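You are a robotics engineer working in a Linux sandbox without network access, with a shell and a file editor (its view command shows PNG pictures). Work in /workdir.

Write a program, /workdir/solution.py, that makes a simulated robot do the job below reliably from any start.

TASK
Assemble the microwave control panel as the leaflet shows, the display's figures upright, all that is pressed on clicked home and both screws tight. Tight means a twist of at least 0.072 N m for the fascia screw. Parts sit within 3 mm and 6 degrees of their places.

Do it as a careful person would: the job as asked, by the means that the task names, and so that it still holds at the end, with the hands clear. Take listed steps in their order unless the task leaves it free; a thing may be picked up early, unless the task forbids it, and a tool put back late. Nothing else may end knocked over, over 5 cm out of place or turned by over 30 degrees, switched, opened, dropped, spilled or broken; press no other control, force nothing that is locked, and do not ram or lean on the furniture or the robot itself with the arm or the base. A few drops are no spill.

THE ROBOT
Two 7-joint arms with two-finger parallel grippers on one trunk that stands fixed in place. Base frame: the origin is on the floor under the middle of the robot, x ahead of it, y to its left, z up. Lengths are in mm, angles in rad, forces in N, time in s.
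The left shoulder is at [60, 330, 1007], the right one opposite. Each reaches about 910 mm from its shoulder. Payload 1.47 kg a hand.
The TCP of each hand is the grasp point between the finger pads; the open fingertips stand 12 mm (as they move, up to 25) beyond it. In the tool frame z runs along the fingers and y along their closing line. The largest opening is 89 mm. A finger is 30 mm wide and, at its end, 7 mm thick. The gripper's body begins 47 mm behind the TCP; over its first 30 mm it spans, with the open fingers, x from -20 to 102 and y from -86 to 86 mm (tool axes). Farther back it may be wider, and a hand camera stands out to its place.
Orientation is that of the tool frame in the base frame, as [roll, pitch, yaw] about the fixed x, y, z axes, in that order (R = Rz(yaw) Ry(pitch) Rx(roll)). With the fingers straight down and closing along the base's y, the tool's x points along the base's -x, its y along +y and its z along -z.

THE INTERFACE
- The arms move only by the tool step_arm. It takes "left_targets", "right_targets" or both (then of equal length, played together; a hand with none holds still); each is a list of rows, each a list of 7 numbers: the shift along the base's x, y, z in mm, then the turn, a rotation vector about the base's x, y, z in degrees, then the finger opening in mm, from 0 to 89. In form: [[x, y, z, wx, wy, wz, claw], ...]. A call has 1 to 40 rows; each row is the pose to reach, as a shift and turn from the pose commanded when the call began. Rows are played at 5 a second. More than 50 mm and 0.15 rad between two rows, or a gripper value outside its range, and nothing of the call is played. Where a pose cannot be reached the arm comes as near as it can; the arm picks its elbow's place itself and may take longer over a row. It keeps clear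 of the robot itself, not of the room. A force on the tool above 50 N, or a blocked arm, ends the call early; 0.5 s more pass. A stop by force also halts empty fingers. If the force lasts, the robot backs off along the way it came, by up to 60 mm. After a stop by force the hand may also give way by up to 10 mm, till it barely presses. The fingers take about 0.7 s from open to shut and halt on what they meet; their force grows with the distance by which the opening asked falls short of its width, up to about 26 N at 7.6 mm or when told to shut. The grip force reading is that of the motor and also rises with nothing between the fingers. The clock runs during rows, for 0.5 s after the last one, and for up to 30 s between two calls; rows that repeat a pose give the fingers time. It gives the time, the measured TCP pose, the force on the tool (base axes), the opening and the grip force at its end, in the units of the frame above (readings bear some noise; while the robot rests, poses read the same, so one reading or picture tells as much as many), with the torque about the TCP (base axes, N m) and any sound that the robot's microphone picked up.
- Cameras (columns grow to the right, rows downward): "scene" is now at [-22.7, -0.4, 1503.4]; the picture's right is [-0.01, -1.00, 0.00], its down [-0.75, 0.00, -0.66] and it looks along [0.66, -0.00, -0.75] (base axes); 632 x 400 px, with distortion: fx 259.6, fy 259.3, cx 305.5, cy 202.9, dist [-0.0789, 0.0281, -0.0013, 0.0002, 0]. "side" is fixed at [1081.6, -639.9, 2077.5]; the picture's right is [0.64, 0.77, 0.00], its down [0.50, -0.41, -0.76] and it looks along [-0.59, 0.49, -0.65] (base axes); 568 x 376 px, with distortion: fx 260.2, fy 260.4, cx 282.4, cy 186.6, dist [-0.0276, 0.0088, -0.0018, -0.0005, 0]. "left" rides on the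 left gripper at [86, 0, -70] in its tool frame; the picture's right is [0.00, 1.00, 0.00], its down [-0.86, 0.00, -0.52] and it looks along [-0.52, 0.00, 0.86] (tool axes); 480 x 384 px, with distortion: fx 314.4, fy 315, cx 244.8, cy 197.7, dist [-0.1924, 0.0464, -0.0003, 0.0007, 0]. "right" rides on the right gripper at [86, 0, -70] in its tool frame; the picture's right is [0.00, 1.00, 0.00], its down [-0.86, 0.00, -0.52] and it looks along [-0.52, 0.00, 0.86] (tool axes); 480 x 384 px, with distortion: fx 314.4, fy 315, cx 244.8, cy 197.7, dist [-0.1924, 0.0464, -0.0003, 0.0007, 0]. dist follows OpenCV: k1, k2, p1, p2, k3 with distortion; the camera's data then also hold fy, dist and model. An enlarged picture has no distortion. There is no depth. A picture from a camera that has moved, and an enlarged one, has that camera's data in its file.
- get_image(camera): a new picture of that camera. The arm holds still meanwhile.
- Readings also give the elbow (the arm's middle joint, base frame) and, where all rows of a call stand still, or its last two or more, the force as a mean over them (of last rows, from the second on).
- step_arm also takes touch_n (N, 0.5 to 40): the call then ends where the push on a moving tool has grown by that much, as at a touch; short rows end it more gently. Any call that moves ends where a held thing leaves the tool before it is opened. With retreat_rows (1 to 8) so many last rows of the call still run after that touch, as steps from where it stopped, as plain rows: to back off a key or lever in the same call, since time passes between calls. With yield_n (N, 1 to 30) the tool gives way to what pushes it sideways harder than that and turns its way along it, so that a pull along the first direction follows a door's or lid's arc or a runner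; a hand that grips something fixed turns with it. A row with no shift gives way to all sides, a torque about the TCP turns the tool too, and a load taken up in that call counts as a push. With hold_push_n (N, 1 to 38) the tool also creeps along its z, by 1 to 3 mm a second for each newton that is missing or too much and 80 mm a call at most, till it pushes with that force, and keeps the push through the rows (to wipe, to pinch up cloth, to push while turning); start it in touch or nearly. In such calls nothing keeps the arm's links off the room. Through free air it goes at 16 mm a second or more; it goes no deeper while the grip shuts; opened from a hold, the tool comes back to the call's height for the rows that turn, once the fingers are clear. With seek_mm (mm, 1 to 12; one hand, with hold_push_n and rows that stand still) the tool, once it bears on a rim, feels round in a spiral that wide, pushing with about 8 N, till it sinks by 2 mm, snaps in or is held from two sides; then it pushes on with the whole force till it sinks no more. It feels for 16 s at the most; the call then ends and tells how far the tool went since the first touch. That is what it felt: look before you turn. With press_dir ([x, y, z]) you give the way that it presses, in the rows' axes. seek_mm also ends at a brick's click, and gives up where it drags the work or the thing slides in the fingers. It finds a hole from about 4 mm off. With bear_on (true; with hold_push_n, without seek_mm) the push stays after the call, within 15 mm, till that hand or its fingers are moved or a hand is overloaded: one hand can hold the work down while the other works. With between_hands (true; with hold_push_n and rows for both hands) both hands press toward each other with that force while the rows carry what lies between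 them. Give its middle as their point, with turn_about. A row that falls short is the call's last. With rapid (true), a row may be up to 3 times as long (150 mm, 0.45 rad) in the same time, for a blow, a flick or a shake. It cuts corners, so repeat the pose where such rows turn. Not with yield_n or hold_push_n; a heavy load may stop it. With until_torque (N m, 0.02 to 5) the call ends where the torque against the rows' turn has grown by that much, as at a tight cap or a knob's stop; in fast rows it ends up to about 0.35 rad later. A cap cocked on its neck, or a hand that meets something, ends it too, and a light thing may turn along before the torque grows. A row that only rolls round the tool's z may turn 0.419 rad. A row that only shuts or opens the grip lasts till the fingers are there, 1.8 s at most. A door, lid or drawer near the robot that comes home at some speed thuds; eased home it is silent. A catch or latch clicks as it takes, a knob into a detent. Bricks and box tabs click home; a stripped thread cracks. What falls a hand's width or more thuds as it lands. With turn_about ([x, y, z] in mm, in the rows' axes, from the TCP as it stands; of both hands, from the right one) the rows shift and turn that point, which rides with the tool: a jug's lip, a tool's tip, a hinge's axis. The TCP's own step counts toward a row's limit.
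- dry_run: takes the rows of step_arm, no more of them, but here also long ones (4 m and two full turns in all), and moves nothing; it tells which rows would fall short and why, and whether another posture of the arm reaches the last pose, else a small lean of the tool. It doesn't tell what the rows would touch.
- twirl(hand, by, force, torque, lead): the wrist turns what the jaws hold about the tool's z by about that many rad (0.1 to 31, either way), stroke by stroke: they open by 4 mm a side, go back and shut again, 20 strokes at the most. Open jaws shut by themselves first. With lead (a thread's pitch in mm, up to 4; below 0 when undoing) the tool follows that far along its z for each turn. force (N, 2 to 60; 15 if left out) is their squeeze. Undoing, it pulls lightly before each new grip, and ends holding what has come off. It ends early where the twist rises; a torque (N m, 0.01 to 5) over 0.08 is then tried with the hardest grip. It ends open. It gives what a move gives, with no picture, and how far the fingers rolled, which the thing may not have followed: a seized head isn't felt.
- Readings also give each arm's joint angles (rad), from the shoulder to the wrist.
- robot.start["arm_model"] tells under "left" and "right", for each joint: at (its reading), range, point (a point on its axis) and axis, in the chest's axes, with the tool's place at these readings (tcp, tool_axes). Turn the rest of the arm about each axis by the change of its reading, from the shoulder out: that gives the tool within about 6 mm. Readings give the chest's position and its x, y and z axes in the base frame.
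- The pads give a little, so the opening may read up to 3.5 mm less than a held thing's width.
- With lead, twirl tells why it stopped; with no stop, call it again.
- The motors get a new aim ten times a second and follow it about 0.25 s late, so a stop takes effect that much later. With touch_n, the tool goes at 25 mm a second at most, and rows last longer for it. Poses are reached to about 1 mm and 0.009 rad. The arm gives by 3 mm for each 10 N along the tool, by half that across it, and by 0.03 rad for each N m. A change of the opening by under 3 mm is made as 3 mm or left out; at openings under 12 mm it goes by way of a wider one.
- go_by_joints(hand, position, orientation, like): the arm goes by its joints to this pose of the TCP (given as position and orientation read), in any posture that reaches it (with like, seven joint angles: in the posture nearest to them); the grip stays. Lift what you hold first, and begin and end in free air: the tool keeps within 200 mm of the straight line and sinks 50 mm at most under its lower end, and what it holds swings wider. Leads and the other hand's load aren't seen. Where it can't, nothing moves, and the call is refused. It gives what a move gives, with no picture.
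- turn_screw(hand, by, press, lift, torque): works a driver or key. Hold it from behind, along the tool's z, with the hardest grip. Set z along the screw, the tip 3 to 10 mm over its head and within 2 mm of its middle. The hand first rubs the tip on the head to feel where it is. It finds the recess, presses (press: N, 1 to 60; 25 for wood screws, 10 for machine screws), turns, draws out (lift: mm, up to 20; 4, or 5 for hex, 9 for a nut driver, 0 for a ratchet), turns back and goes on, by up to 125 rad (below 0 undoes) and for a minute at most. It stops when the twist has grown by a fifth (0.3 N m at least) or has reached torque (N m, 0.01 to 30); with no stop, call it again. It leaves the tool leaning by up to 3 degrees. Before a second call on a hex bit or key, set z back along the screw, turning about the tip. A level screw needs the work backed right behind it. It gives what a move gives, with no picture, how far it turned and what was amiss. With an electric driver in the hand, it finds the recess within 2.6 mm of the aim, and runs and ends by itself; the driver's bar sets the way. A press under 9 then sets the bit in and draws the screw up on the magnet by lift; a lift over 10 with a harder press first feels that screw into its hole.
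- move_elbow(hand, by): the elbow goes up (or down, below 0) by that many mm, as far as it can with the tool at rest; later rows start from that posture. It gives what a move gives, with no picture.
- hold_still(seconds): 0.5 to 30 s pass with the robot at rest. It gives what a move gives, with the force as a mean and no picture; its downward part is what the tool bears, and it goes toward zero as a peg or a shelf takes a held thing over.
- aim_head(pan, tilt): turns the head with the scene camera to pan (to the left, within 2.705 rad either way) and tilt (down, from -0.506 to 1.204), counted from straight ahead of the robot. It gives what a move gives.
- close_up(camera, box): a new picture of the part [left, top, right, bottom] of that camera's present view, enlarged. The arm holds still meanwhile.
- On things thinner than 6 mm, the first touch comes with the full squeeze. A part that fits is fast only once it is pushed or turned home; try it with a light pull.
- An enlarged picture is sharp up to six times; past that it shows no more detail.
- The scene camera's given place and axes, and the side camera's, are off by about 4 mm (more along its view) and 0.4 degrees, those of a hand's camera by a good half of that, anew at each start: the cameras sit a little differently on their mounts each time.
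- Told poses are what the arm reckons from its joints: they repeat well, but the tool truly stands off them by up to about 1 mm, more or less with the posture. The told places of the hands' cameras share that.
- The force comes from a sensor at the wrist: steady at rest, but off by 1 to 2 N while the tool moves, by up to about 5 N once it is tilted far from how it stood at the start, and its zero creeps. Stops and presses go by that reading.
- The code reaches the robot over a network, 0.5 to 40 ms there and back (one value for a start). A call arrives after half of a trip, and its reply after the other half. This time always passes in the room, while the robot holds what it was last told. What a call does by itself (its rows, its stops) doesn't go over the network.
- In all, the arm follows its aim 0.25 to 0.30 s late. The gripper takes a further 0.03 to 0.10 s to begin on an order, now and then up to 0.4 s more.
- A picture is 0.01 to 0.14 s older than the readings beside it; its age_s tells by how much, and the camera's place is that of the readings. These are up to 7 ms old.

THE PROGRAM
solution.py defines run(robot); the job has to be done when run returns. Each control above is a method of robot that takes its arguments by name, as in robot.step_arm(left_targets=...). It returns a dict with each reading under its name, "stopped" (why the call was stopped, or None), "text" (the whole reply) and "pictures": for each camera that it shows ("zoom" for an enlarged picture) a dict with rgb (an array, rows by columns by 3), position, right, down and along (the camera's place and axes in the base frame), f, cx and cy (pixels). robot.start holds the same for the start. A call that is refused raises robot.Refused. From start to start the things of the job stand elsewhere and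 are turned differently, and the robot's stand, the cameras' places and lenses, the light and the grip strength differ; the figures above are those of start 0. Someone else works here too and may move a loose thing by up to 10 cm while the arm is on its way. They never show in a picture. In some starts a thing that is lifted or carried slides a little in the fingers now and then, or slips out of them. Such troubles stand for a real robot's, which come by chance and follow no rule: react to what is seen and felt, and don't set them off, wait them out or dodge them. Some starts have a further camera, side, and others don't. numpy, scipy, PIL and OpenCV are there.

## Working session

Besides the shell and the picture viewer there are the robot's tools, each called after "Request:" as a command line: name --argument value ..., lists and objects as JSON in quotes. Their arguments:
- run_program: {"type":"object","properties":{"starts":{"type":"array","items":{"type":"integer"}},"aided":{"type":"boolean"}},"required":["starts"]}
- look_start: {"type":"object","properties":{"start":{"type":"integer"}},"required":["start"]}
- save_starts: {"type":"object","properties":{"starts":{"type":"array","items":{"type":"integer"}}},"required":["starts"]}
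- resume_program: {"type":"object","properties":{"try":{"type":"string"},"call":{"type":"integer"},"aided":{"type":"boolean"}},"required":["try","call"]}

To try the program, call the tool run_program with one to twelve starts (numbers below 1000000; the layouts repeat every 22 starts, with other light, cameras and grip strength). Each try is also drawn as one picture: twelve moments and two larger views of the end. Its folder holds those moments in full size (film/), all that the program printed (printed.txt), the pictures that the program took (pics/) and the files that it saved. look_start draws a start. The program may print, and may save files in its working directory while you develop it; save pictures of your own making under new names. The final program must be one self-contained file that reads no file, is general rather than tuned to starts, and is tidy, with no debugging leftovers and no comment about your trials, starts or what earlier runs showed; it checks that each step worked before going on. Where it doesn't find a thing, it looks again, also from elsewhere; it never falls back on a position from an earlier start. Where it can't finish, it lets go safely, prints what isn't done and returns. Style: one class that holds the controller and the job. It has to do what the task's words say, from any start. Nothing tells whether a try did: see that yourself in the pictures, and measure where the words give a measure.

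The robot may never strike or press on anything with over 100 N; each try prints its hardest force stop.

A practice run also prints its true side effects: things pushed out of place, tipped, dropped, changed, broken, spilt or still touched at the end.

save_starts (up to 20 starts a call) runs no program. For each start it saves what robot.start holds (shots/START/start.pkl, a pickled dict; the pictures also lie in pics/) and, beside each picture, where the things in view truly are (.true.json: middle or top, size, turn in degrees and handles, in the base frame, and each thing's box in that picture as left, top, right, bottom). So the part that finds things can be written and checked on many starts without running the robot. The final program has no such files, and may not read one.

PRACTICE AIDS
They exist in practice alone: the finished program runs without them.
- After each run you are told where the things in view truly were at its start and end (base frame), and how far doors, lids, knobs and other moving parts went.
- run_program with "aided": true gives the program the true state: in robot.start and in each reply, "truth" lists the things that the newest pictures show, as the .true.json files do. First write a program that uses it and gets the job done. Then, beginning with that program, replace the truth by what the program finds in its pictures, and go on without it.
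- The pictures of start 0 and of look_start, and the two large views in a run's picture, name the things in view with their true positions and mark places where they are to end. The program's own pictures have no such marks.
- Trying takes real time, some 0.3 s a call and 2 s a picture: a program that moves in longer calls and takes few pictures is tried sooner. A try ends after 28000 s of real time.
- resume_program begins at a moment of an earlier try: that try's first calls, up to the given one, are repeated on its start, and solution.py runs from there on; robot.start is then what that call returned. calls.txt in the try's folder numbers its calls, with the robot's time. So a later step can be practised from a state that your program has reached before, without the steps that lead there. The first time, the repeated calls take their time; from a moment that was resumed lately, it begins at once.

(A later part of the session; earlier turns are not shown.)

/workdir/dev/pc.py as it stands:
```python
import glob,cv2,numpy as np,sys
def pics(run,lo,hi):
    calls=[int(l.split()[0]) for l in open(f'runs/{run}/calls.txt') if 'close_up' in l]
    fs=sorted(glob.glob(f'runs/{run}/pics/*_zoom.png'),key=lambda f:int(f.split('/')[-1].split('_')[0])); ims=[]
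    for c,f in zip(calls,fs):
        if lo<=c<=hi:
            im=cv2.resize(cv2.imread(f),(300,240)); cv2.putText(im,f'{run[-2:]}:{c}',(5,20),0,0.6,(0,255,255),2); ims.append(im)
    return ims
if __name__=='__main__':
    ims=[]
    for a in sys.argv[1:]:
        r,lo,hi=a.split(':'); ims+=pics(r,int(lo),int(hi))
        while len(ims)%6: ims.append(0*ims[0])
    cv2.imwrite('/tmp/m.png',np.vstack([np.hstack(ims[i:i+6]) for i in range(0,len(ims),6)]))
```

View /tmp/m.png

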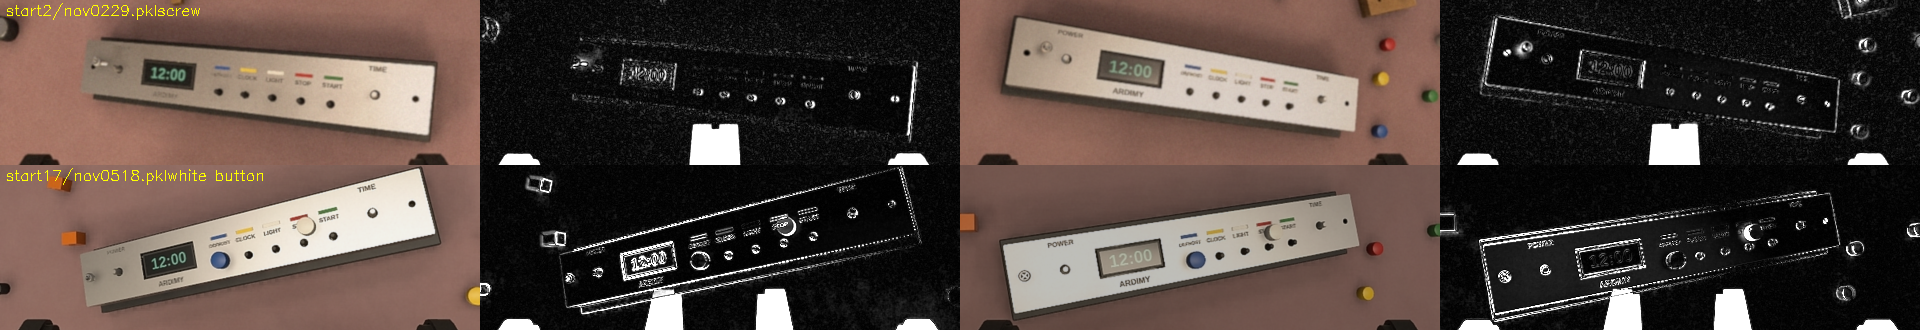

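Request:
run_program --starts '[0,1,2,3,4,11,12,13,14,15]' --aided true

```text
start 0: the program ran to its end; ended at 1397 s after 984 calls; force stops 0; side effects: none; picture: runs/107_start0/film.png
truly, at the start (base frame, mm): panel housing middle [608.0, 13.0, 759.0], turned -72.0 degrees; panel circuit board middle [741.0, 29.0, 768.0], turned -89.0 degrees; panel fascia middle [818.0, 6.0, 755.0], turned -93.0 degrees; display module middle [625.0, 312.0, 751.0], turned -60.0 degrees; plug-in relay middle [672.0, 218.0, 748.0], turned -90.0 degrees; plug-in relay middle [593.0, 395.0, 748.0], turned -120.0 degrees; buzzer middle [641.0, 413.0, 747.0], turned -75.0 degrees; blue panel button middle [744.0, -180.0, 746.0], turned -92.0 degrees; yellow panel button middle [567.0, -229.0, 746.0], turned -113.0 degrees; white panel button middle [641.0, -315.0, 746.0], turned -109.0 degrees; red panel button middle [698.0, -195.0, 746.0], turned -86.0 degrees; green panel button middle [557.0, -271.0, 746.0], turned -89.0 degrees; panel knob middle [688.0, 324.0, 748.0], turned -73.0 degrees; panel knob middle [762.0, 415.0, 748.0], turned -73.0 degrees; fascia screw middle [720.0, -250.0, 757.0], turned -116.0 degrees
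truly, at the end (base frame, mm): panel housing middle [608.0, 12.0, 759.0], turned -72.0 degrees; panel circuit board middle [608.0, 12.0, 774.0], turned -72.0 degrees; panel fascia middle [818.0, 6.0, 755.0], turned -93.0 degrees; display module middle [571.0, 149.0, 787.0], turned 10.0 degrees; plug-in relay middle [672.0, 218.0, 748.0], turned -90.0 degrees; plug-in relay middle [626.0, 3.0, 769.0], turned -65.0 degrees; buzzer middle [651.0, -82.0, 765.0], turned -45.0 degrees; blue panel button middle [744.0, -180.0, 746.0], turned -92.0 degrees; yellow panel button middle [567.0, -229.0, 746.0], turned -113.0 degrees; red panel button middle [698.0, -195.0, 746.0], turned -86.0 degrees; green panel button middle [557.0, -271.0, 746.0], turned -89.0 degrees; panel knob middle [688.0, 324.0, 748.0], turned -73.0 degrees; panel knob middle [762.0, 415.0, 748.0], turned -73.0 degrees; fascia screw middle [720.0, -250.0, 757.0], turned -116.0 degrees; fascia screw block middle [712.0, -266.0, 748.0], turned -116.0 degrees; board rest middle [741.0, 29.0, 745.0], turned -89.0 degrees

start 1: the program ran to its end; ended at 1415 s after 1060 calls; force stops 0; side effects: cp board on the floor; cp display on the floor; picture: runs/107_start1/film.png
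truly, at the start (base frame, mm): panel housing middle [643.0, 70.0, 759.0], turned -85.0 degrees; panel circuit board middle [740.0, 50.0, 768.0], turned -90.0 degrees; panel fascia middle [822.0, 78.0, 755.0], turned -94.0 degrees; display module middle [610.0, 300.0, 751.0], turned -63.0 degrees; plug-in relay middle [678.0, 282.0, 748.0], turned -82.0 degrees; plug-in relay middle [628.0, 366.0, 748.0], turned -71.0 degrees; buzzer middle [603.0, 447.0, 747.0], turned -50.0 degrees; blue panel button middle [741.0, -251.0, 746.0], turned -63.0 degrees; yellow panel button middle [564.0, -164.0, 746.0], turned -86.0 degrees; white panel button middle [602.0, -272.0, 746.0], turned -88.0 degrees; red panel button middle [707.0, -153.0, 746.0], turned -95.0 degrees; green panel button middle [719.0, -193.0, 746.0], turned -88.0 degrees; panel knob middle [719.0, 332.0, 748.0], turned -116.0 degrees; panel knob middle [774.0, 387.0, 748.0], turned -104.0 degrees; fascia screw middle [772.0, -192.0, 757.0], turned -98.0 degrees; purple screwdriver middle [615.0, -378.0, 755.0], turned 14.0 degrees
truly, at the end (base frame, mm): panel housing middle [644.0, 70.0, 759.0], turned -85.0 degrees; panel circuit board middle [464.0, 133.0, 19.0], turned 18.0 degrees; panel fascia middle [822.0, 78.0, 755.0], turned -94.0 degrees; display module middle [399.0, 107.0, 20.0], turned 18.0 degrees; plug-in relay middle [678.0, 282.0, 748.0], turned -82.0 degrees; plug-in relay middle [628.0, 366.0, 748.0], turned -71.0 degrees; buzzer middle [640.0, -39.0, 759.0], turned -87.0 degrees; blue panel button middle [741.0, -251.0, 746.0], turned -63.0 degrees; yellow panel button middle [564.0, -164.0, 746.0], turned -86.0 degrees; red panel button middle [707.0, -153.0, 746.0],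 turned -95.0 degrees; green panel button middle [719.0, -193.0, 746.0], turned -88.0 degrees; panel knob middle [719.0, 332.0, 748.0], turned -116.0 degrees; panel knob middle [774.0, 387.0, 748.0], turned -104.0 degrees; fascia screw middle [772.0, -192.0, 757.0], turned -98.0 degrees; purple screwdriver middle [615.0, -378.0, 755.0], turned 14.0 degrees

start 2: the program ran to its end; ended at 1336 s after 959 calls; force stops 0; side effects: none; picture: runs/107_start2/film.png
truly, at the start (base frame, mm): panel housing middle [600.0, 32.0, 759.0], turned -97.0 degrees; panel circuit board middle [718.0, 21.0, 768.0], turned -87.0 degrees; panel fascia middle [824.0, -54.0, 755.0], turned -93.0 degrees; display module middle [612.0, 343.0, 751.0], turned -100.0 degrees; plug-in relay middle [732.0, 205.0, 748.0], turned -79.0 degrees; plug-in relay middle [568.0, 387.0, 748.0], turned -124.0 degrees; buzzer middle [678.0, 403.0, 747.0], turned -108.0 degrees; blue panel button middle [549.0, -196.0, 746.0], turned -95.0 degrees; yellow panel button middle [611.0, -200.0, 746.0], turned -116.0 degrees; white panel button middle [664.0, -299.0, 746.0], turned -104.0 degrees; red panel button middle [653.0, -212.0, 746.0], turned -93.0 degrees; green panel button middle [592.0, -274.0, 746.0], turned -109.0 degrees; panel knob middle [676.0, 345.0, 748.0], turned -118.0 degrees; panel knob middle [744.0, 299.0, 748.0], turned -100.0 degrees; fascia screw middle [704.0, -194.0, 757.0], turned -75.0 degrees; fascia screw middle [713.0, -229.0, 757.0], turned -75.0 degrees
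truly, at the end (base frame, mm): panel housing middle [600.0, 33.0, 759.0], turned -97.0 degrees; panel circuit board middle [600.0, 33.0, 774.0], turned -97.0 degrees; panel fascia middle [600.0, 33.0, 767.0], turned -97.0 degrees; display module middle [608.0, 103.0, 769.0], turned -97.0 degrees; plug-in relay middle [732.0, 205.0, 748.0], turned -79.0 degrees; plug-in relay middle [568.0, 387.0, 748.0], turned -124.0 degrees; buzzer middle [678.0, 403.0, 747.0], turned -108.0 degrees; blue panel button middle [589.0, 48.0, 789.0], turned 146.0 degrees; yellow panel button middle [611.0, -200.0, 746.0], turned -116.0 degrees; white panel button middle [583.0, -3.0, 789.0], turned -81.0 degrees; red panel button middle [653.0, -212.0, 746.0], turned -93.0 degrees; green panel button middle [577.0, -55.0, 789.0], turned -99.0 degrees; panel knob middle [615.0, 158.0, 792.0], turned -128.0 degrees; panel knob middle [618.0, -24.0, 790.0], turned -134.0 degrees; fascia screw middle [619.0, 190.0, 782.0], turned -21.0 degrees; fascia screw middle [713.0, -229.0, 757.0], turned -75.0 degrees

start 3: the program ran to its end; ended at 1536 s after 1076 calls; force stops 0; side effects: none; picture: runs/107_start3/film.png
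truly, at the start (base frame, mm): panel housing middle [611.0, 50.0, 759.0], turned -90.0 degrees; panel circuit board middle [749.0, 17.0, 768.0], turned -89.0 degrees; panel fascia middle [832.0, -16.0, 755.0], turned -86.0 degrees; display module middle [643.0, 307.0, 751.0], turned -116.0 degrees; plug-in relay middle [783.0, 197.0, 748.0], turned -71.0 degrees; plug-in relay middle [633.0, 391.0, 748.0], turned -59.0 degrees; buzzer middle [715.0, 407.0, 747.0], turned -118.0 degrees; blue panel button middle [575.0, -203.0, 746.0], turned -80.0 degrees; yellow panel button middle [542.0, -155.0, 746.0], turned -72.0 degrees; white panel button middle [525.0, -214.0, 746.0], turned -115.0 degrees; red panel button middle [693.0, -98.0, 746.0], turned -67.0 degrees; green panel button middle [559.0, -250.0, 746.0], turned -73.0 degrees; panel knob middle [730.0, 234.0, 748.0], turned -76.0 degrees; panel knob middle [858.0, 368.0, 748.0], turned -123.0 degrees; fascia screw middle [734.0, -177.0, 757.0], turned -82.0 degrees; fascia screw middle [738.0, -212.0, 757.0], turned -82.0 degrees
truly, at the end (base frame, mm): panel housing middle [611.0, 51.0, 759.0], turned -90.0 degrees; panel circuit board middle [610.0, 51.0, 774.0], turned -90.0 degrees; panel fascia middle [611.0, 51.0, 767.0], turned -90.0 degrees; display module middle [610.0, 121.0, 770.0], turned -90.0 degrees; plug-in relay middle [783.0, 197.0, 748.0], turned -71.0 degrees; plug-in relay middle [633.0, 391.0, 748.0], turned -59.0 degrees; buzzer middle [715.0, 407.0, 747.0], turned -118.0 degrees; blue panel button middle [598.0, 65.0, 789.0], turned 27.0 degrees; yellow panel button middle [542.0, -155.0, 746.0], turned -72.0 degrees; red panel button middle [693.0, -98.0, 746.0], turned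 -67.0 degrees; panel knob middle [611.0, 177.0, 792.0], turned -25.0 degrees; panel knob middle [858.0, 368.0, 748.0], turned -123.0 degrees; fascia screw middle [734.0, -177.0, 757.0], turned -83.0 degrees; fascia screw middle [611.0, 209.0, 782.0], turned 135.0 degrees; board rest middle [749.0, 17.0, 745.0], turned -89.0 degrees; fascia screw block middle [736.0, -194.0, 748.0], turned -83.0 degrees

start 4: the program ran to its end; ended at 1444 s after 1026 calls; force stops 0; side effects: none; picture: runs/107_start4/film.png
truly, at the start (base frame, mm): panel housing middle [598.0, 49.0, 759.0], turned -85.0 degrees; panel circuit board middle [707.0, 88.0, 768.0], turned -91.0 degrees; panel fascia middle [830.0, 46.0, 755.0], turned -89.0 degrees; display module middle [606.0, 310.0, 751.0], turned -68.0 degrees; plug-in relay middle [680.0, 269.0, 748.0], turned -100.0 degrees; plug-in relay middle [787.0, 247.0, 748.0], turned -101.0 degrees; buzzer middle [725.0, 401.0, 747.0], turned -118.0 degrees; blue panel button middle [756.0, -140.0, 746.0], turned -100.0 degrees; yellow panel button middle [524.0, -90.0, 746.0], turned -91.0 degrees; white panel button middle [618.0, -206.0, 746.0], turned -123.0 degrees; red panel button middle [622.0, -162.0, 746.0], turned -118.0 degrees; green panel button middle [565.0, -277.0, 746.0], turned -99.0 degrees; panel knob middle [901.0, 199.0, 748.0], turned -100.0 degrees; panel knob middle [646.0, 376.0, 748.0], turned -67.0 degrees; fascia screw middle [730.0, -211.0, 757.0], turned -103.0 degrees; fascia screw middle [722.0, -246.0, 757.0], turned -103.0 degrees
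truly, at the end (base frame, mm): panel housing middle [598.0, 49.0, 759.0], turned -86.0 degrees; panel circuit board middle [598.0, 50.0, 774.0], turned -86.0 degrees; panel fascia middle [598.0, 50.0, 767.0], turned -86.0 degrees; display module middle [592.0, 120.0, 769.0], turned -86.0 degrees; plug-in relay middle [680.0, 269.0, 748.0], turned -100.0 degrees; plug-in relay middle [787.0, 247.0, 748.0], turned -101.0 degrees; buzzer middle [725.0, 401.0, 747.0], turned -118.0 degrees; blue panel button middle [585.0, 63.0, 789.0], turned -101.0 degrees; yellow panel button middle [524.0, -90.0, 746.0], turned -91.0 degrees; white panel button middle [589.0, 11.0, 789.0], turned 80.0 degrees; red panel button middle [622.0, -162.0, 746.0], turned -118.0 degrees; green panel button middle [593.0, -41.0, 789.0], turned -75.0 degrees; panel knob middle [607.0, -76.0, 792.0], turned -110.0 degrees; panel knob middle [588.0, 176.0, 792.0], turned 18.0 degrees; fascia screw middle [730.0, -211.0, 757.0], turned -103.0 degrees; fascia screw middle [586.0, 207.0, 782.0], turned -52.0 degrees

start 11: the program ran to its end; ended at 1345 s after 1019 calls; force stops 0; side effects: none; picture: runs/107_start11/film.png
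truly, at the start (base frame, mm): panel housing middle [632.0, 78.0, 759.0], turned -94.0 degrees; panel circuit board middle [731.0, 55.0, 768.0], turned -88.0 degrees; panel fascia middle [855.0, 30.0, 755.0], turned -100.0 degrees; display module middle [544.0, 259.0, 751.0], turned -74.0 degrees; plug-in relay middle [727.0, 315.0, 748.0], turned -116.0 degrees; plug-in relay middle [640.0, 287.0, 748.0], turned -115.0 degrees; buzzer middle [605.0, 410.0, 747.0], turned -124.0 degrees; blue panel button middle [607.0, -140.0, 746.0], turned -60.0 degrees; yellow panel button middle [551.0, -61.0, 746.0], turned -61.0 degrees; white panel button middle [668.0, -306.0, 746.0], turned -112.0 degrees; red panel button middle [557.0, -150.0, 746.0], turned -80.0 degrees; green panel button middle [650.0, -238.0, 746.0], turned -115.0 degrees; panel knob middle [801.0, 313.0, 748.0], turned -94.0 degrees; panel knob middle [749.0, 364.0, 748.0], turned -101.0 degrees; fascia screw middle [715.0, -230.0, 757.0], turned -85.0 degrees
truly, at the end (base frame, mm): panel housing middle [632.0, 78.0, 759.0], turned -94.0 degrees; panel circuit board middle [632.0, 78.0, 774.0], turned -94.0 degrees; panel fascia middle [632.0, 78.0, 767.0], turned -94.0 degrees; display module middle [636.0, 148.0, 770.0], turned -94.0 degrees; plug-in relay middle [727.0, 315.0, 748.0], turned -116.0 degrees; plug-in relay middle [640.0, 287.0, 748.0], turned -115.0 degrees; buzzer middle [605.0, 410.0, 747.0], turned -124.0 degrees; blue panel button middle [621.0, 93.0, 789.0], turned -105.0 degrees; yellow panel button middle [551.0, -61.0, 746.0], turned -61.0 degrees; white panel button middle [617.0, 41.0, 789.0], turned -56.0 degrees; red panel button middle [557.0, -150.0, 746.0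], turned -80.0 degrees; green panel button middle [614.0, -11.0, 789.0], turned 77.0 degrees; panel knob middle [640.0, 204.0, 792.0], turned -98.0 degrees; panel knob middle [621.0, -33.0, 796.0], turned -146.0 degrees; fascia screw middle [715.0, -230.0, 757.0], turned -85.0 degrees; purple screwdriver middle [661.0, -371.0, 755.0], turned -13.0 degrees

start 12: the program ran to its end; ended at 1477 s after 1039 calls; force stops 0; side effects: none; picture: runs/107_start12/film.png
truly, at the start (base frame, mm): panel housing middle [637.0, 59.0, 759.0], turned -93.0 degrees; panel circuit board middle [747.0, 68.0, 768.0], turned -87.0 degrees; panel fascia middle [862.0, 84.0, 755.0], turned -87.0 degrees; display module middle [607.0, 334.0, 751.0], turned -103.0 degrees; plug-in relay middle [562.0, 171.0, 748.0], turned -68.0 degrees; plug-in relay middle [643.0, 275.0, 748.0], turned -62.0 degrees; buzzer middle [763.0, 308.0, 747.0], turned -76.0 degrees; blue panel button middle [691.0, -273.0, 746.0], turned -99.0 degrees; yellow panel button middle [539.0, -201.0, 746.0], turned -60.0 degrees; white panel button middle [552.0, -258.0, 746.0], turned -102.0 degrees; red panel button middle [665.0, -206.0, 746.0], turned -90.0 degrees; green panel button middle [624.0, -157.0, 746.0], turned -123.0 degrees; panel knob middle [726.0, 262.0, 748.0], turned -74.0 degrees; panel knob middle [781.0, 375.0, 748.0], turned -109.0 degrees; board rest middle [747.0, 68.0, 745.0], turned -87.0 degrees
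truly, at the end (base frame, mm): panel housing middle [637.0, 59.0, 759.0], turned -93.0 degrees; panel circuit board middle [636.0, 59.0, 774.0], turned -93.0 degrees; panel fascia middle [636.0, 60.0, 767.0], turned -93.0 degrees; display module middle [640.0, 129.0, 770.0], turned -93.0 degrees; plug-in relay middle [562.0, 171.0, 748.0], turned -68.0 degrees; plug-in relay middle [643.0, 275.0, 748.0], turned -62.0 degrees; buzzer middle [763.0, 308.0, 747.0], turned -76.0 degrees; white panel button middle [622.0, 22.0, 789.0], turned 173.0 degrees; green panel button middle [619.0, -30.0, 789.0], turned -99.0 degrees; panel knob middle [643.0, 185.0, 792.0], turned -43.0 degrees; panel knob middle [629.0, -67.0, 792.0], turned -109.0 degrees; fascia screw block middle [748.0, -182.0, 748.0], turned -68.0 degrees; board rest middle [747.0, 68.0, 745.0], turned -87.0 degrees; purple screwdriver middle [843.0, -314.0, 755.0], turned -16.0 degrees; leaflet middle [1030.0, -37.0, 873.0], turned -91.0 degrees

start 13: the program ran to its end; ended at 1406 s after 1011 calls; force stops 0; side effects: none; picture: runs/107_start13/film.png
truly, at the start (base frame, mm): panel housing middle [620.0, 48.0, 759.0], turned -96.0 degrees; panel circuit board middle [732.0, 14.0, 768.0], turned -86.0 degrees; panel fascia middle [812.0, 47.0, 755.0], turned -91.0 degrees; display module middle [594.0, 326.0, 751.0], turned -102.0 degrees; plug-in relay middle [663.0, 261.0, 748.0], turned -88.0 degrees; plug-in relay middle [643.0, 380.0, 748.0], turned -112.0 degrees; buzzer middle [661.0, 438.0, 747.0], turned -124.0 degrees; blue panel button middle [526.0, -161.0, 746.0], turned -98.0 degrees; yellow panel button middle [620.0, -186.0, 746.0], turned -72.0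 degrees; white panel button middle [580.0, -300.0, 746.0], turned -72.0 degrees; red panel button middle [532.0, -70.0, 746.0], turned -94.0 degrees; green panel button middle [661.0, -189.0, 746.0], turned -80.0 degrees; panel knob middle [706.0, 321.0, 748.0], turned -104.0 degrees; panel knob middle [800.0, 298.0, 748.0], turned -87.0 degrees; fascia screw middle [772.0, -177.0, 757.0], turned -123.0 degrees; fascia screw middle [753.0, -208.0, 757.0], turned -123.0 degrees
truly, at the end (base frame, mm): panel housing middle [620.0, 48.0, 759.0], turned -96.0 degrees; panel circuit board middle [619.0, 48.0, 774.0], turned -96.0 degrees; panel fascia middle [812.0, 47.0, 755.0], turned -91.0 degrees; display module middle [627.0, 118.0, 769.0], turned -96.0 degrees; plug-in relay middle [619.0, 30.0, 768.0], turned -74.0 degrees; plug-in relay middle [536.0, 149.0, 748.0], turned 90.0 degrees; buzzer middle [620.0, -56.0, 765.0], turned 110.0 degrees; blue panel button middle [526.0, -161.0, 746.0], turned -98.0 degrees; yellow panel button middle [620.0, -186.0, 746.0], turned -72.0 degrees; red panel button middle [532.0, -70.0, 746.0], turned -94.0 degrees; green panel button middle [661.0, -189.0, 746.0], turned -80.0 degrees; panel knob middle [706.0, 321.0, 748.0], turned -104.0 degrees; panel knob middle [800.0, 298.0, 748.0], turned -87.0 degrees; fascia screw middle [753.0, -208.0, 757.0], turned -123.0 degrees; purple screwdriver middle [702.0, -383.0, 755.0], turned -16.0 degrees; board rest middle [732.0, 14.0, 745.0], turned -86.0 degrees

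start 14: the program ran to its end; ended at 1248 s after 912 calls; force stops 0; side effects: none; picture: runs/107_start14/film.png
truly, at the start (base frame, mm): panel housing middle [606.0, 15.0, 759.0], turned -100.0 degrees; panel circuit board middle [730.0, -7.0, 768.0], turned -97.0 degrees; panel fascia middle [827.0, -21.0, 755.0], turned -95.0 degrees; display module middle [537.0, 283.0, 751.0], turned -121.0 degrees; plug-in relay middle [770.0, 232.0, 748.0], turned -87.0 degrees; plug-in relay middle [623.0, 338.0, 748.0], turned -66.0 degrees; buzzer middle [676.0, 359.0, 747.0], turned -125.0 degrees; blue panel button middle [554.0, -218.0, 746.0], turned -95.0 degrees; yellow panel button middle [624.0, -202.0, 746.0], turned -95.0 degrees; white panel button middle [568.0, -287.0, 746.0], turned -68.0 degrees; red panel button middle [696.0, -216.0, 746.0], turned -85.0 degrees; green panel button middle [653.0, -242.0, 746.0], turned -72.0 degrees; panel knob middle [730.0, 227.0, 748.0], turned -96.0 degrees; panel knob middle [662.0, 232.0, 748.0], turned -66.0 degrees; fascia screw middle [750.0, -192.0, 757.0], turned -90.0 degrees; fascia screw middle [750.0, -228.0, 757.0], turned -90.0 degrees
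truly, at the end (base frame, mm): panel housing middle [607.0, 21.0, 759.0], turned -100.0 degrees; panel circuit board middle [606.0, 21.0, 774.0], turned -100.0 degrees; panel fascia middle [606.0, 21.0, 767.0], turned -100.0 degrees; display module middle [619.0, 90.0, 770.0], turned -100.0 degrees; plug-in relay middle [770.0, 232.0, 748.0], turned -87.0 degrees; plug-in relay middle [623.0, 338.0, 748.0], turned -66.0 degrees; buzzer middle [676.0, 359.0, 747.0], turned -125.0 degrees; yellow panel button middle [624.0, -202.0, 746.0], turned -95.0 degrees; red panel button middle [696.0, -216.0, 746.0], turned -85.0 degrees; green panel button middle [578.0, -65.0, 789.0], turned -142.0 degrees; panel knob middle [730.0, 227.0, 748.0], turned -96.0 degrees; panel knob middle [721.0, 130.0, 748.0], turned 16.0 degrees; fascia screw middle [651.0, 174.0, 785.0], turned -19.0 degrees; fascia screw middle [635.0, 177.0, 782.0], turned -83.0 degrees; board rest middle [730.0, -7.0, 745.0], turned -97.0 degrees

start 15: the program ran to its end; ended at 1346 s after 942 calls; force stops 0; side effects: none; picture: runs/107_start15/film.png
truly, at the start (base frame, mm): panel housing middle [608.0, 29.0, 759.0], turned -103.0 degrees; panel circuit board middle [758.0, 6.0, 768.0], turned -90.0 degrees; panel fascia middle [847.0, 67.0, 755.0], turned -85.0 degrees; display module middle [588.0, 342.0, 751.0], turned -109.0 degrees; plug-in relay middle [704.0, 245.0, 748.0], turned -79.0 degrees; plug-in relay middle [699.0, 355.0, 748.0], turned -59.0 degrees; buzzer middle [756.0, 369.0, 747.0], turned -115.0 degrees; blue panel button middle [568.0, -221.0, 746.0], turned -93.0 degrees; yellow panel button middle [603.0, -206.0, 746.0], turned -67.0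 degrees; white panel button middle [517.0, -199.0, 746.0], turned -83.0 degrees; red panel button middle [640.0, -188.0, 746.0], turned -109.0 degrees; green panel button middle [528.0, -253.0, 746.0], turned -128.0 degrees; panel knob middle [755.0, 225.0, 748.0], turned -75.0 degrees; panel knob middle [821.0, 315.0, 748.0], turned -86.0 degrees; fascia screw middle [734.0, -199.0, 757.0], turned -116.0 degrees; fascia screw middle [718.0, -231.0, 757.0], turned -116.0 degrees
truly, at the end (base frame, mm): panel housing middle [608.0, 29.0, 759.0], turned -103.0 degrees; panel circuit board middle [607.0, 29.0, 774.0], turned -103.0 degrees; panel fascia middle [608.0, 29.0, 767.0], turned -103.0 degrees; display module middle [623.0, 97.0, 769.0], turned -104.0 degrees; plug-in relay middle [704.0, 245.0, 748.0], turned -79.0 degrees; plug-in relay middle [699.0, 355.0, 748.0], turned -59.0 degrees; buzzer middle [756.0, 369.0, 747.0], turned -115.0 degrees; blue panel button middle [599.0, 46.0, 789.0], turned -142.0 degrees; yellow panel button middle [603.0, -206.0, 746.0], turned -67.0 degrees; white panel button middle [587.0, -5.0, 789.0], turned -107.0 degrees; red panel button middle [640.0, -188.0, 746.0], turned -109.0 degrees; panel knob middle [636.0, 152.0, 792.0], turned -59.0 degrees; panel knob middle [821.0, 315.0, 748.0], turned -86.0 degrees; fascia screw middle [734.0, -199.0, 757.0], turned -116.0 degrees; fascia screw middle [644.0, 183.0, 782.0], turned -87.0 degrees; board rest middle [759.0, 6.0, 745.0], turned -90.0 degrees
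```

```bash
cd /workdir && cp src/main_v15.py solution.py; for s in 0 1 13; do echo == $s; grep -h "DROP\|NOVEL\|FAIL \(take\|find\|insert\|lower\|pick\|locate\)\|STEP\|dislodge done\| take " runs/107_start$s/log.txt | sed 's/RuntimeError//; s/  */ /g' | cut -d' ' -f2,4- | cut -c1-150 | awk '{k=$0; sub(/^[0-9]+ /,"",k); if (k!=p) print; p=k}' | head -48; grep "GAVE" runs/107_start$s/prints.txt; done
```

```text
== 0
0 STEP 1 find the housing
46 STEP 2 lay the board in
79 STEP 3 click a display on
106 DROP display 0.8353944460576053 [-105.3 17.3 97.4]@2.8
122 NOVEL display None truth [('[-106.8 113.7 11.0]', 180)]
209 DROP display 0.5248796502972306 [-153.1 7.2 74.7]@85.6
235 NOVEL display ('[-136.6 4.3 60.7]', [0]) truth [('[-145.4 7.0 48.0]', 40)]
243 FAIL take ('the fingers did not get the display')
262 NOVEL display ('[-138.5 -8.0 52.8]', [0]) truth [('[-142.8 6.5 47.0]', 24)]
269 FAIL take ('the fingers did not get the display')
294 NOVEL display ('[-135.9 6.3 56.8]', [0]) truth [('[-142.1 8.1 48.0]', 17)]
301 FAIL take ('the fingers did not get the display')
400 NOVEL display ('[-136.1 6.3 56.5]', [0]) truth [('[-142.3 8.7 48.0]', 17)]
408 FAIL take ('the fingers did not get the display')
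410 STEP 4 click a buzzer on
456 DROP buzzer 0.9254857204585454 [62.9 17.1 96.4]@-4.3
472 NOVEL buzzer None truth [('[54.7 45.7 7.0]', 180)]
506 NOVEL buzzer None truth [('[54.3 45.2 7.0]', 180)]
522 take 14.0 err [0.1 0.5 1.6]
530 dislodge done
622 DROP buzzer 0.8999281004910384 [94.8 1.6 79.7]@-2.7
648 NOVEL buzzer ('[94.7 1.3 25.2]', [0]) truth [('[95.4 2.1 25.0]', 0)]
655 take 13.6 err [0.2 -0.2 1.1]
663 dislodge done
731 NOVEL buzzer ('[86.4 8.3 25.6]', [2]) truth [('[86.4 8.3 25.0]', 90)]
738 take 13.6 err [0.2 0.4 0.4]
746 dislodge done
833 NOVEL buzzer None truth [('[-199.3 1.7 7.0]', 180)]
947 STEP 5 click a relay on
974 DROP relay 0.9570822317039382 [16.0 14.3 94.4]@2.4
GAVE UP click a display on
== 1
0 STEP 1 find the housing
46 STEP 2 lay the board in
79 STEP 3 click a display on
106 DROP display 0.8146196002697877 [-100.3 -2.2 97.9]@6.6
122 NOVEL display None truth [('[-115.8 -83.2 12.0]', 90)]
178 DROP display 0.8487154351236434 [-52.7 -10.7 88.7]@5.7
194 NOVEL display None truth [('[-12.2 -74.5 12.0]', 90)]
326 STEP 4 click a buzzer on
353 DROP buzzer 0.47970462539720926 [-151.4 0.7 86.2]@4.6
379 NOVEL buzzer ('[-137.4 9.0 33.7]', [1]) truth [('[-140.4 4.7 25.0]', 90)]
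385 take 6.0 err [-2.1 1.1 1.2]
393 dislodge done
516 DROP buzzer 0.8085934989966458 [108.7 -12.4 72.7]@-5.4
605 FAIL find ('the housing is nowhere to be seen')
1405.4 find ('the housing is nowhere to be seen')
1415.4 5 click a relay on
GAVE UP click a buzzer on
== 13
0 STEP 1 find the housing
46 STEP 2 lay the board in
79 STEP 3 click a display on
106 DROP display 0.6467817546148583 [-143.0 -19.3 75.3]@-2.9
132 NOVEL display ('[-136.4 -13.7 30.2]', [0]) truth [('[-133.4 -19.4 42.0]', 31)]
140 FAIL take ('the fingers did not get the display')
165 NOVEL display ('[-134.4 -13.6 29.9]', [0]) truth [('[-131.4 -18.1 42.0]', 30)]
172 FAIL take ('the fingers did not get the display')
187 NOVEL display None truth [('[-139.1 -55.2 12.0]', 90)]
314 DROP display 0.9344568022969375 [-74.9 -1.9 99.7]@8.3
330 NOVEL display None truth [('[-19.0 -89.6 12.0]', 90)]
400 STEP 4 click a buzzer on
427 DROP buzzer 0.7379536535549016 [-26.6 4.5 97.0]@4.7
443 NOVEL buzzer None truth [('[-58.8 -73.4 7.0]', 90)]
507 NOVEL buzzer None truth [('[-167.0 -126.3 7.0]', 180)]
523 take 14.0 err [-0.3 0.0 0.6]
531 dislodge done
623 DROP buzzer 0.9372014994289238 [103.5 7.0 94.6]@1.8
649 NOVEL buzzer ('[112.5 -10.5 25.6]', [2]) truth [('[113.1 -11.3 25.0]', 90)]
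656 take 14.0 err [0.3 -0.1 0.4]
664 dislodge done
772 STEP 5 click a relay on
799 DROP relay 0.7333103012890195 [-64.6 7.2 75.3]@-6.8
815 NOVEL relay None truth [('[-216.4 20.1 8.0]', 0), ('[11.8 50.0 7.0]', 90)]
840 DROP relay 0.903357981454782 [3.6 8.0 93.4]@3.1
856 NOVEL relay None truth [('[18.5 1.6 28.0]', 90), ('[12.3 50.2 7.0]', 90)]
890 NOVEL relay None truth [('[18.5 1.4 28.0]', 90), ('[12.2 50.0 7.0]', 90)]
906 take 19.9 err [0.2 0.3 1.3]
914 dislodge done
978 FAIL lower ('the left hand met something on its way down')
```

```bash
cd /workdir && awk '$1>=516 && $1<=562' runs/107_start1/log.txt | grep -v " m[0-9][0-9]* " | cut -c1-200 | head -30; awk '$1>=512 && $1<=535' runs/107_start1/calls.txt | cut -c1-130; python3 dev/pc.py 107_start1:500:560; grep -h "DROP" runs/107_start1/log.txt | tail -1
```

```text
 516  721.1 DROP buzzer 0.8085934989966458 [108.7 -12.4 72.7]@-5.4
512 716.2 s close_up
513 717.6 s step_arm
514 718.8 s step_arm
515 720.2 s go_by_joints
516 721.1 s step_arm
517 722.3 s step_arm
518 723.1 s step_arm
519 724.2 s step_arm
520 726.3 s go_by_joints
521 728.6 s go_by_joints
522 729.7 s hold_still
523 729.7 s close_up
524 732.5 s close_up
525 732.5 s close_up
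526 732.5 s close_up
527 735.7 s close_up
528 735.8 s close_up
529 735.8 s close_up
530 739.2 s close_up
531 739.2 s close_up
532 739.3 s close_up
533 744.7 s go_by_joints
534 746.3 s go_by_joints
535 747.8 s step_arm
 516  721.1 DROP buzzer 0.8085934989966458 [108.7 -12.4 72.7]@-5.4
```

View /tmp/m.png

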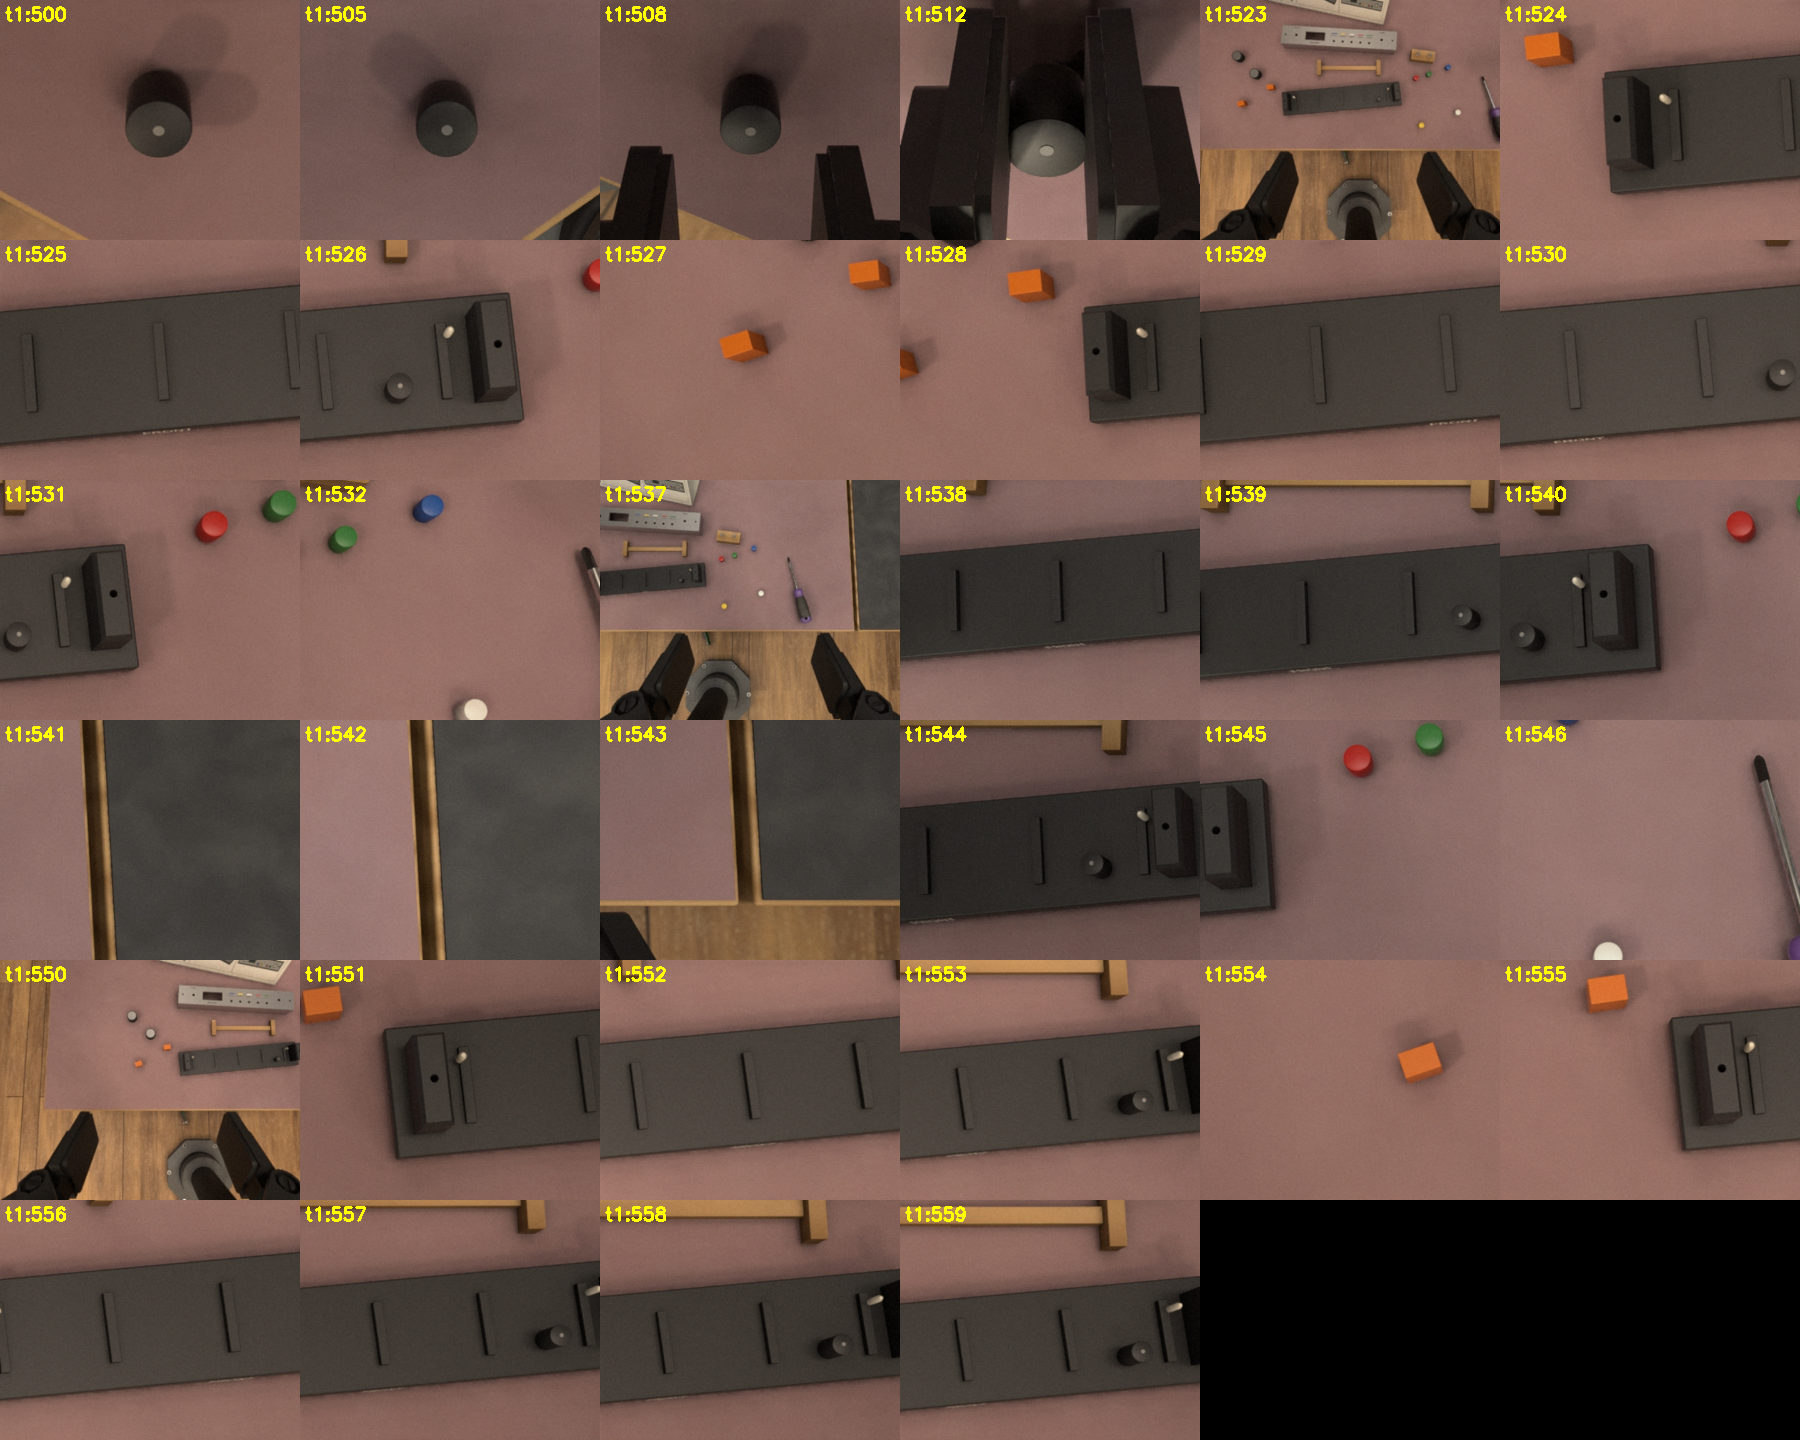

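```bash
cd /workdir && for s in 2 3 4 11 12 14 15; do echo == $s; grep -h "DROP\|NOVEL\|FAIL \(take\|find\|insert\|lower\|locate\|click_on\)\| take " runs/107_start$s/log.txt | sed "s/RuntimeError//; s/  */ /g; s/ button//; s/[()',]//g; s/the fingers did not get the//; s/err.*//; s/DROP \([a-z]*\).*/DROP \1/; s/\.[0-9]\b//g" | cut -d' ' -f4- | cut -c1-110 | uniq | tr '\n' '|' | sed 's/|DROP/\nDROP/g' | cut -c1-420; echo; grep "GAVE" runs/107_start$s/prints.txt; done
```

```text
== 2
DROP screw|NOVEL screw [-108 16 53] [0] truth [[-109 16 51] 0 [243 145 17] 0]|take 8 
DROP blue|NOVEL blue None truth [[-9 -47 8] 90]|NOVEL blue None truth [[-10 -48 8] 90]|take 15 
DROP white|NOVEL white [117 21 51] [0] truth [[116 21 48] 0]|take 15 
DROP green|NOVEL green [168 2 50] [0] truth [[166 2 48] 0]|take 15 
DROP knob|NOVEL knob [-138 7 53] [0] truth [[-144 4 55] 21 [-283 109 8] 0]|FAIL take  knob|NOVEL knob [-150 -20 53] [0] truth [[-150 -20 50] 0 [-282 111 8] 0]|take 29 
DROP knob|

== 3
DROP screw|NOVEL screw [-156 0 51] [0] truth [[227 124 17] 0 [-153 8 45] 80]|take 4 
DROP blue|NOVEL blue [83 -21 50] [1] truth [[83 -21 50] 90]|take 11 
DROP white|NOVEL white None truth [[44 -45 8] 90]|NOVEL white None truth [[44 -46 8] 90]|take 15 
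DROP green|NOVEL green [120 -18 48] [3] truth [[120 -18 48] 180]|take 15 
DROP knob|knob [-132 19 51] [0] truth [[-132 20 50] 0 [-316 247 8] 0]|29 |

== 4
DROP screw|NOVEL screw [-133 8 54] [0] truth [[270 111 17] 0 [-133 8 51] 0]|take 8 
DROP blue|NOVEL blue [14 10 49] [0] truth [[14 10 48] 0]|take 15 
DROP white|NOVEL white [67 2 49] [3] truth [[66 2 48] 180]|take 15 
DROP green|NOVEL green [115 -16 49] [0] truth [[115 -16 48] 0]|take 15 
DROP knob|NOVEL knob [-141 6 52] [0] truth [[-124 313 8] 0 [-142 7 55] 22]|take 31 
DROP knob|NOVEL knob [115 18 51] [0] truth [[115 18 50] 0 [-125 0 52] 0]|take 30 |

== 11
DROP screw|NOVEL screw [-124 8 51] [0] truth [[301 103 17] 0 [-124 8 51] 0]|take 8 
DROP blue|NOVEL blue [79 -15 48] [0] truth [[79 -15 48] 0]|take 15 
DROP white|NOVEL white [158 14 48] [0] truth [[159 14 48] 0]|take 15 
DROP green|NOVEL green [112 3 48] [3] truth [[112 3 48] 180]|take 15 
DROP knob|NOVEL knob None truth [[-246 154 8] 0 [-173 50 15] 90]
DROP knob|NOVEL knob None truth [[-127 0 52] 0 [110 -3 56] 23]|FAIL find the knob is nowhere to be seen|NOVEL knob None truth [[-127 0 52] 0 [110 -3 56] 23]|take  knob|

== 12
DROP screw|NOVEL screw [-106 15 50] [0] truth [[219 118 17] 0 [-107 16 51] 0]|take 9 |FAIL take  screw|NOVEL screw None truth [[218 118 17] 0 [18 -89 3] 80]
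DROP blue|NOVEL blue [50 -0 48] [0] truth [[50 -0 48] 0]|take 15 
DROP white|NOVEL white [67 -20 50] [2] truth [[67 -19 50] 90]|take 12 
DROP green|NOVEL green [105 -10 48] [0] truth [[105 -9 48] 0]|take 15 
DROP knob|NOVEL knob [-137 8 50] [0] truth [[-138 7 55] 22 [-322 129 8] 0]|take 33 
DROP knob|NOVEL knob [126 -0 50] [0] truth [[-126 1 52] 0 [126 0 53] 0]|take 29 |

== 14
DROP screw|NOVEL screw [-127 -1 51] [0] truth [[-132 2 50] 37 [210 186 17] 0]|FAIL take  screw|NOVEL screw [-126 -1 52] [0] truth [[-128 6 45] 80 [211 186 17] 0]|take 6 |NOVEL screw None truth [[-150 8 45] 80 [219 186 17] 0]|FAIL find the screw is nowhere to be seen
DROP blue|NOVEL blue [153 -2 49] [0] truth [[152 -2 48] 0]|take 15 
DROP white|NOVEL white [72 7 49] [3] truth [[71 7 48] 180]|take 15 
DROP green|NOVEL green [85 23 49] [3] truth [[85 23 48] 180]|take 15 
DROP knob|

== 15
DROP screw|NOVEL screw None truth [[191 177 17] 0 [-89 58 3] 80]
DROP blue|NOVEL blue [103 18 48] [3] truth [[102 19 48] 180]|take 15 
DROP white|NOVEL white [50 -8 49] [0] truth [[50 -8 48] 0]|take 15 
DROP green|NOVEL green [130 -17 49] [3] truth [[130 -17 48] 180]|take 15 
DROP knob|NOVEL knob [-147 16 51] [0] truth [[-148 16 50] 0 [-328 141 8] 0]|take 29 |
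```

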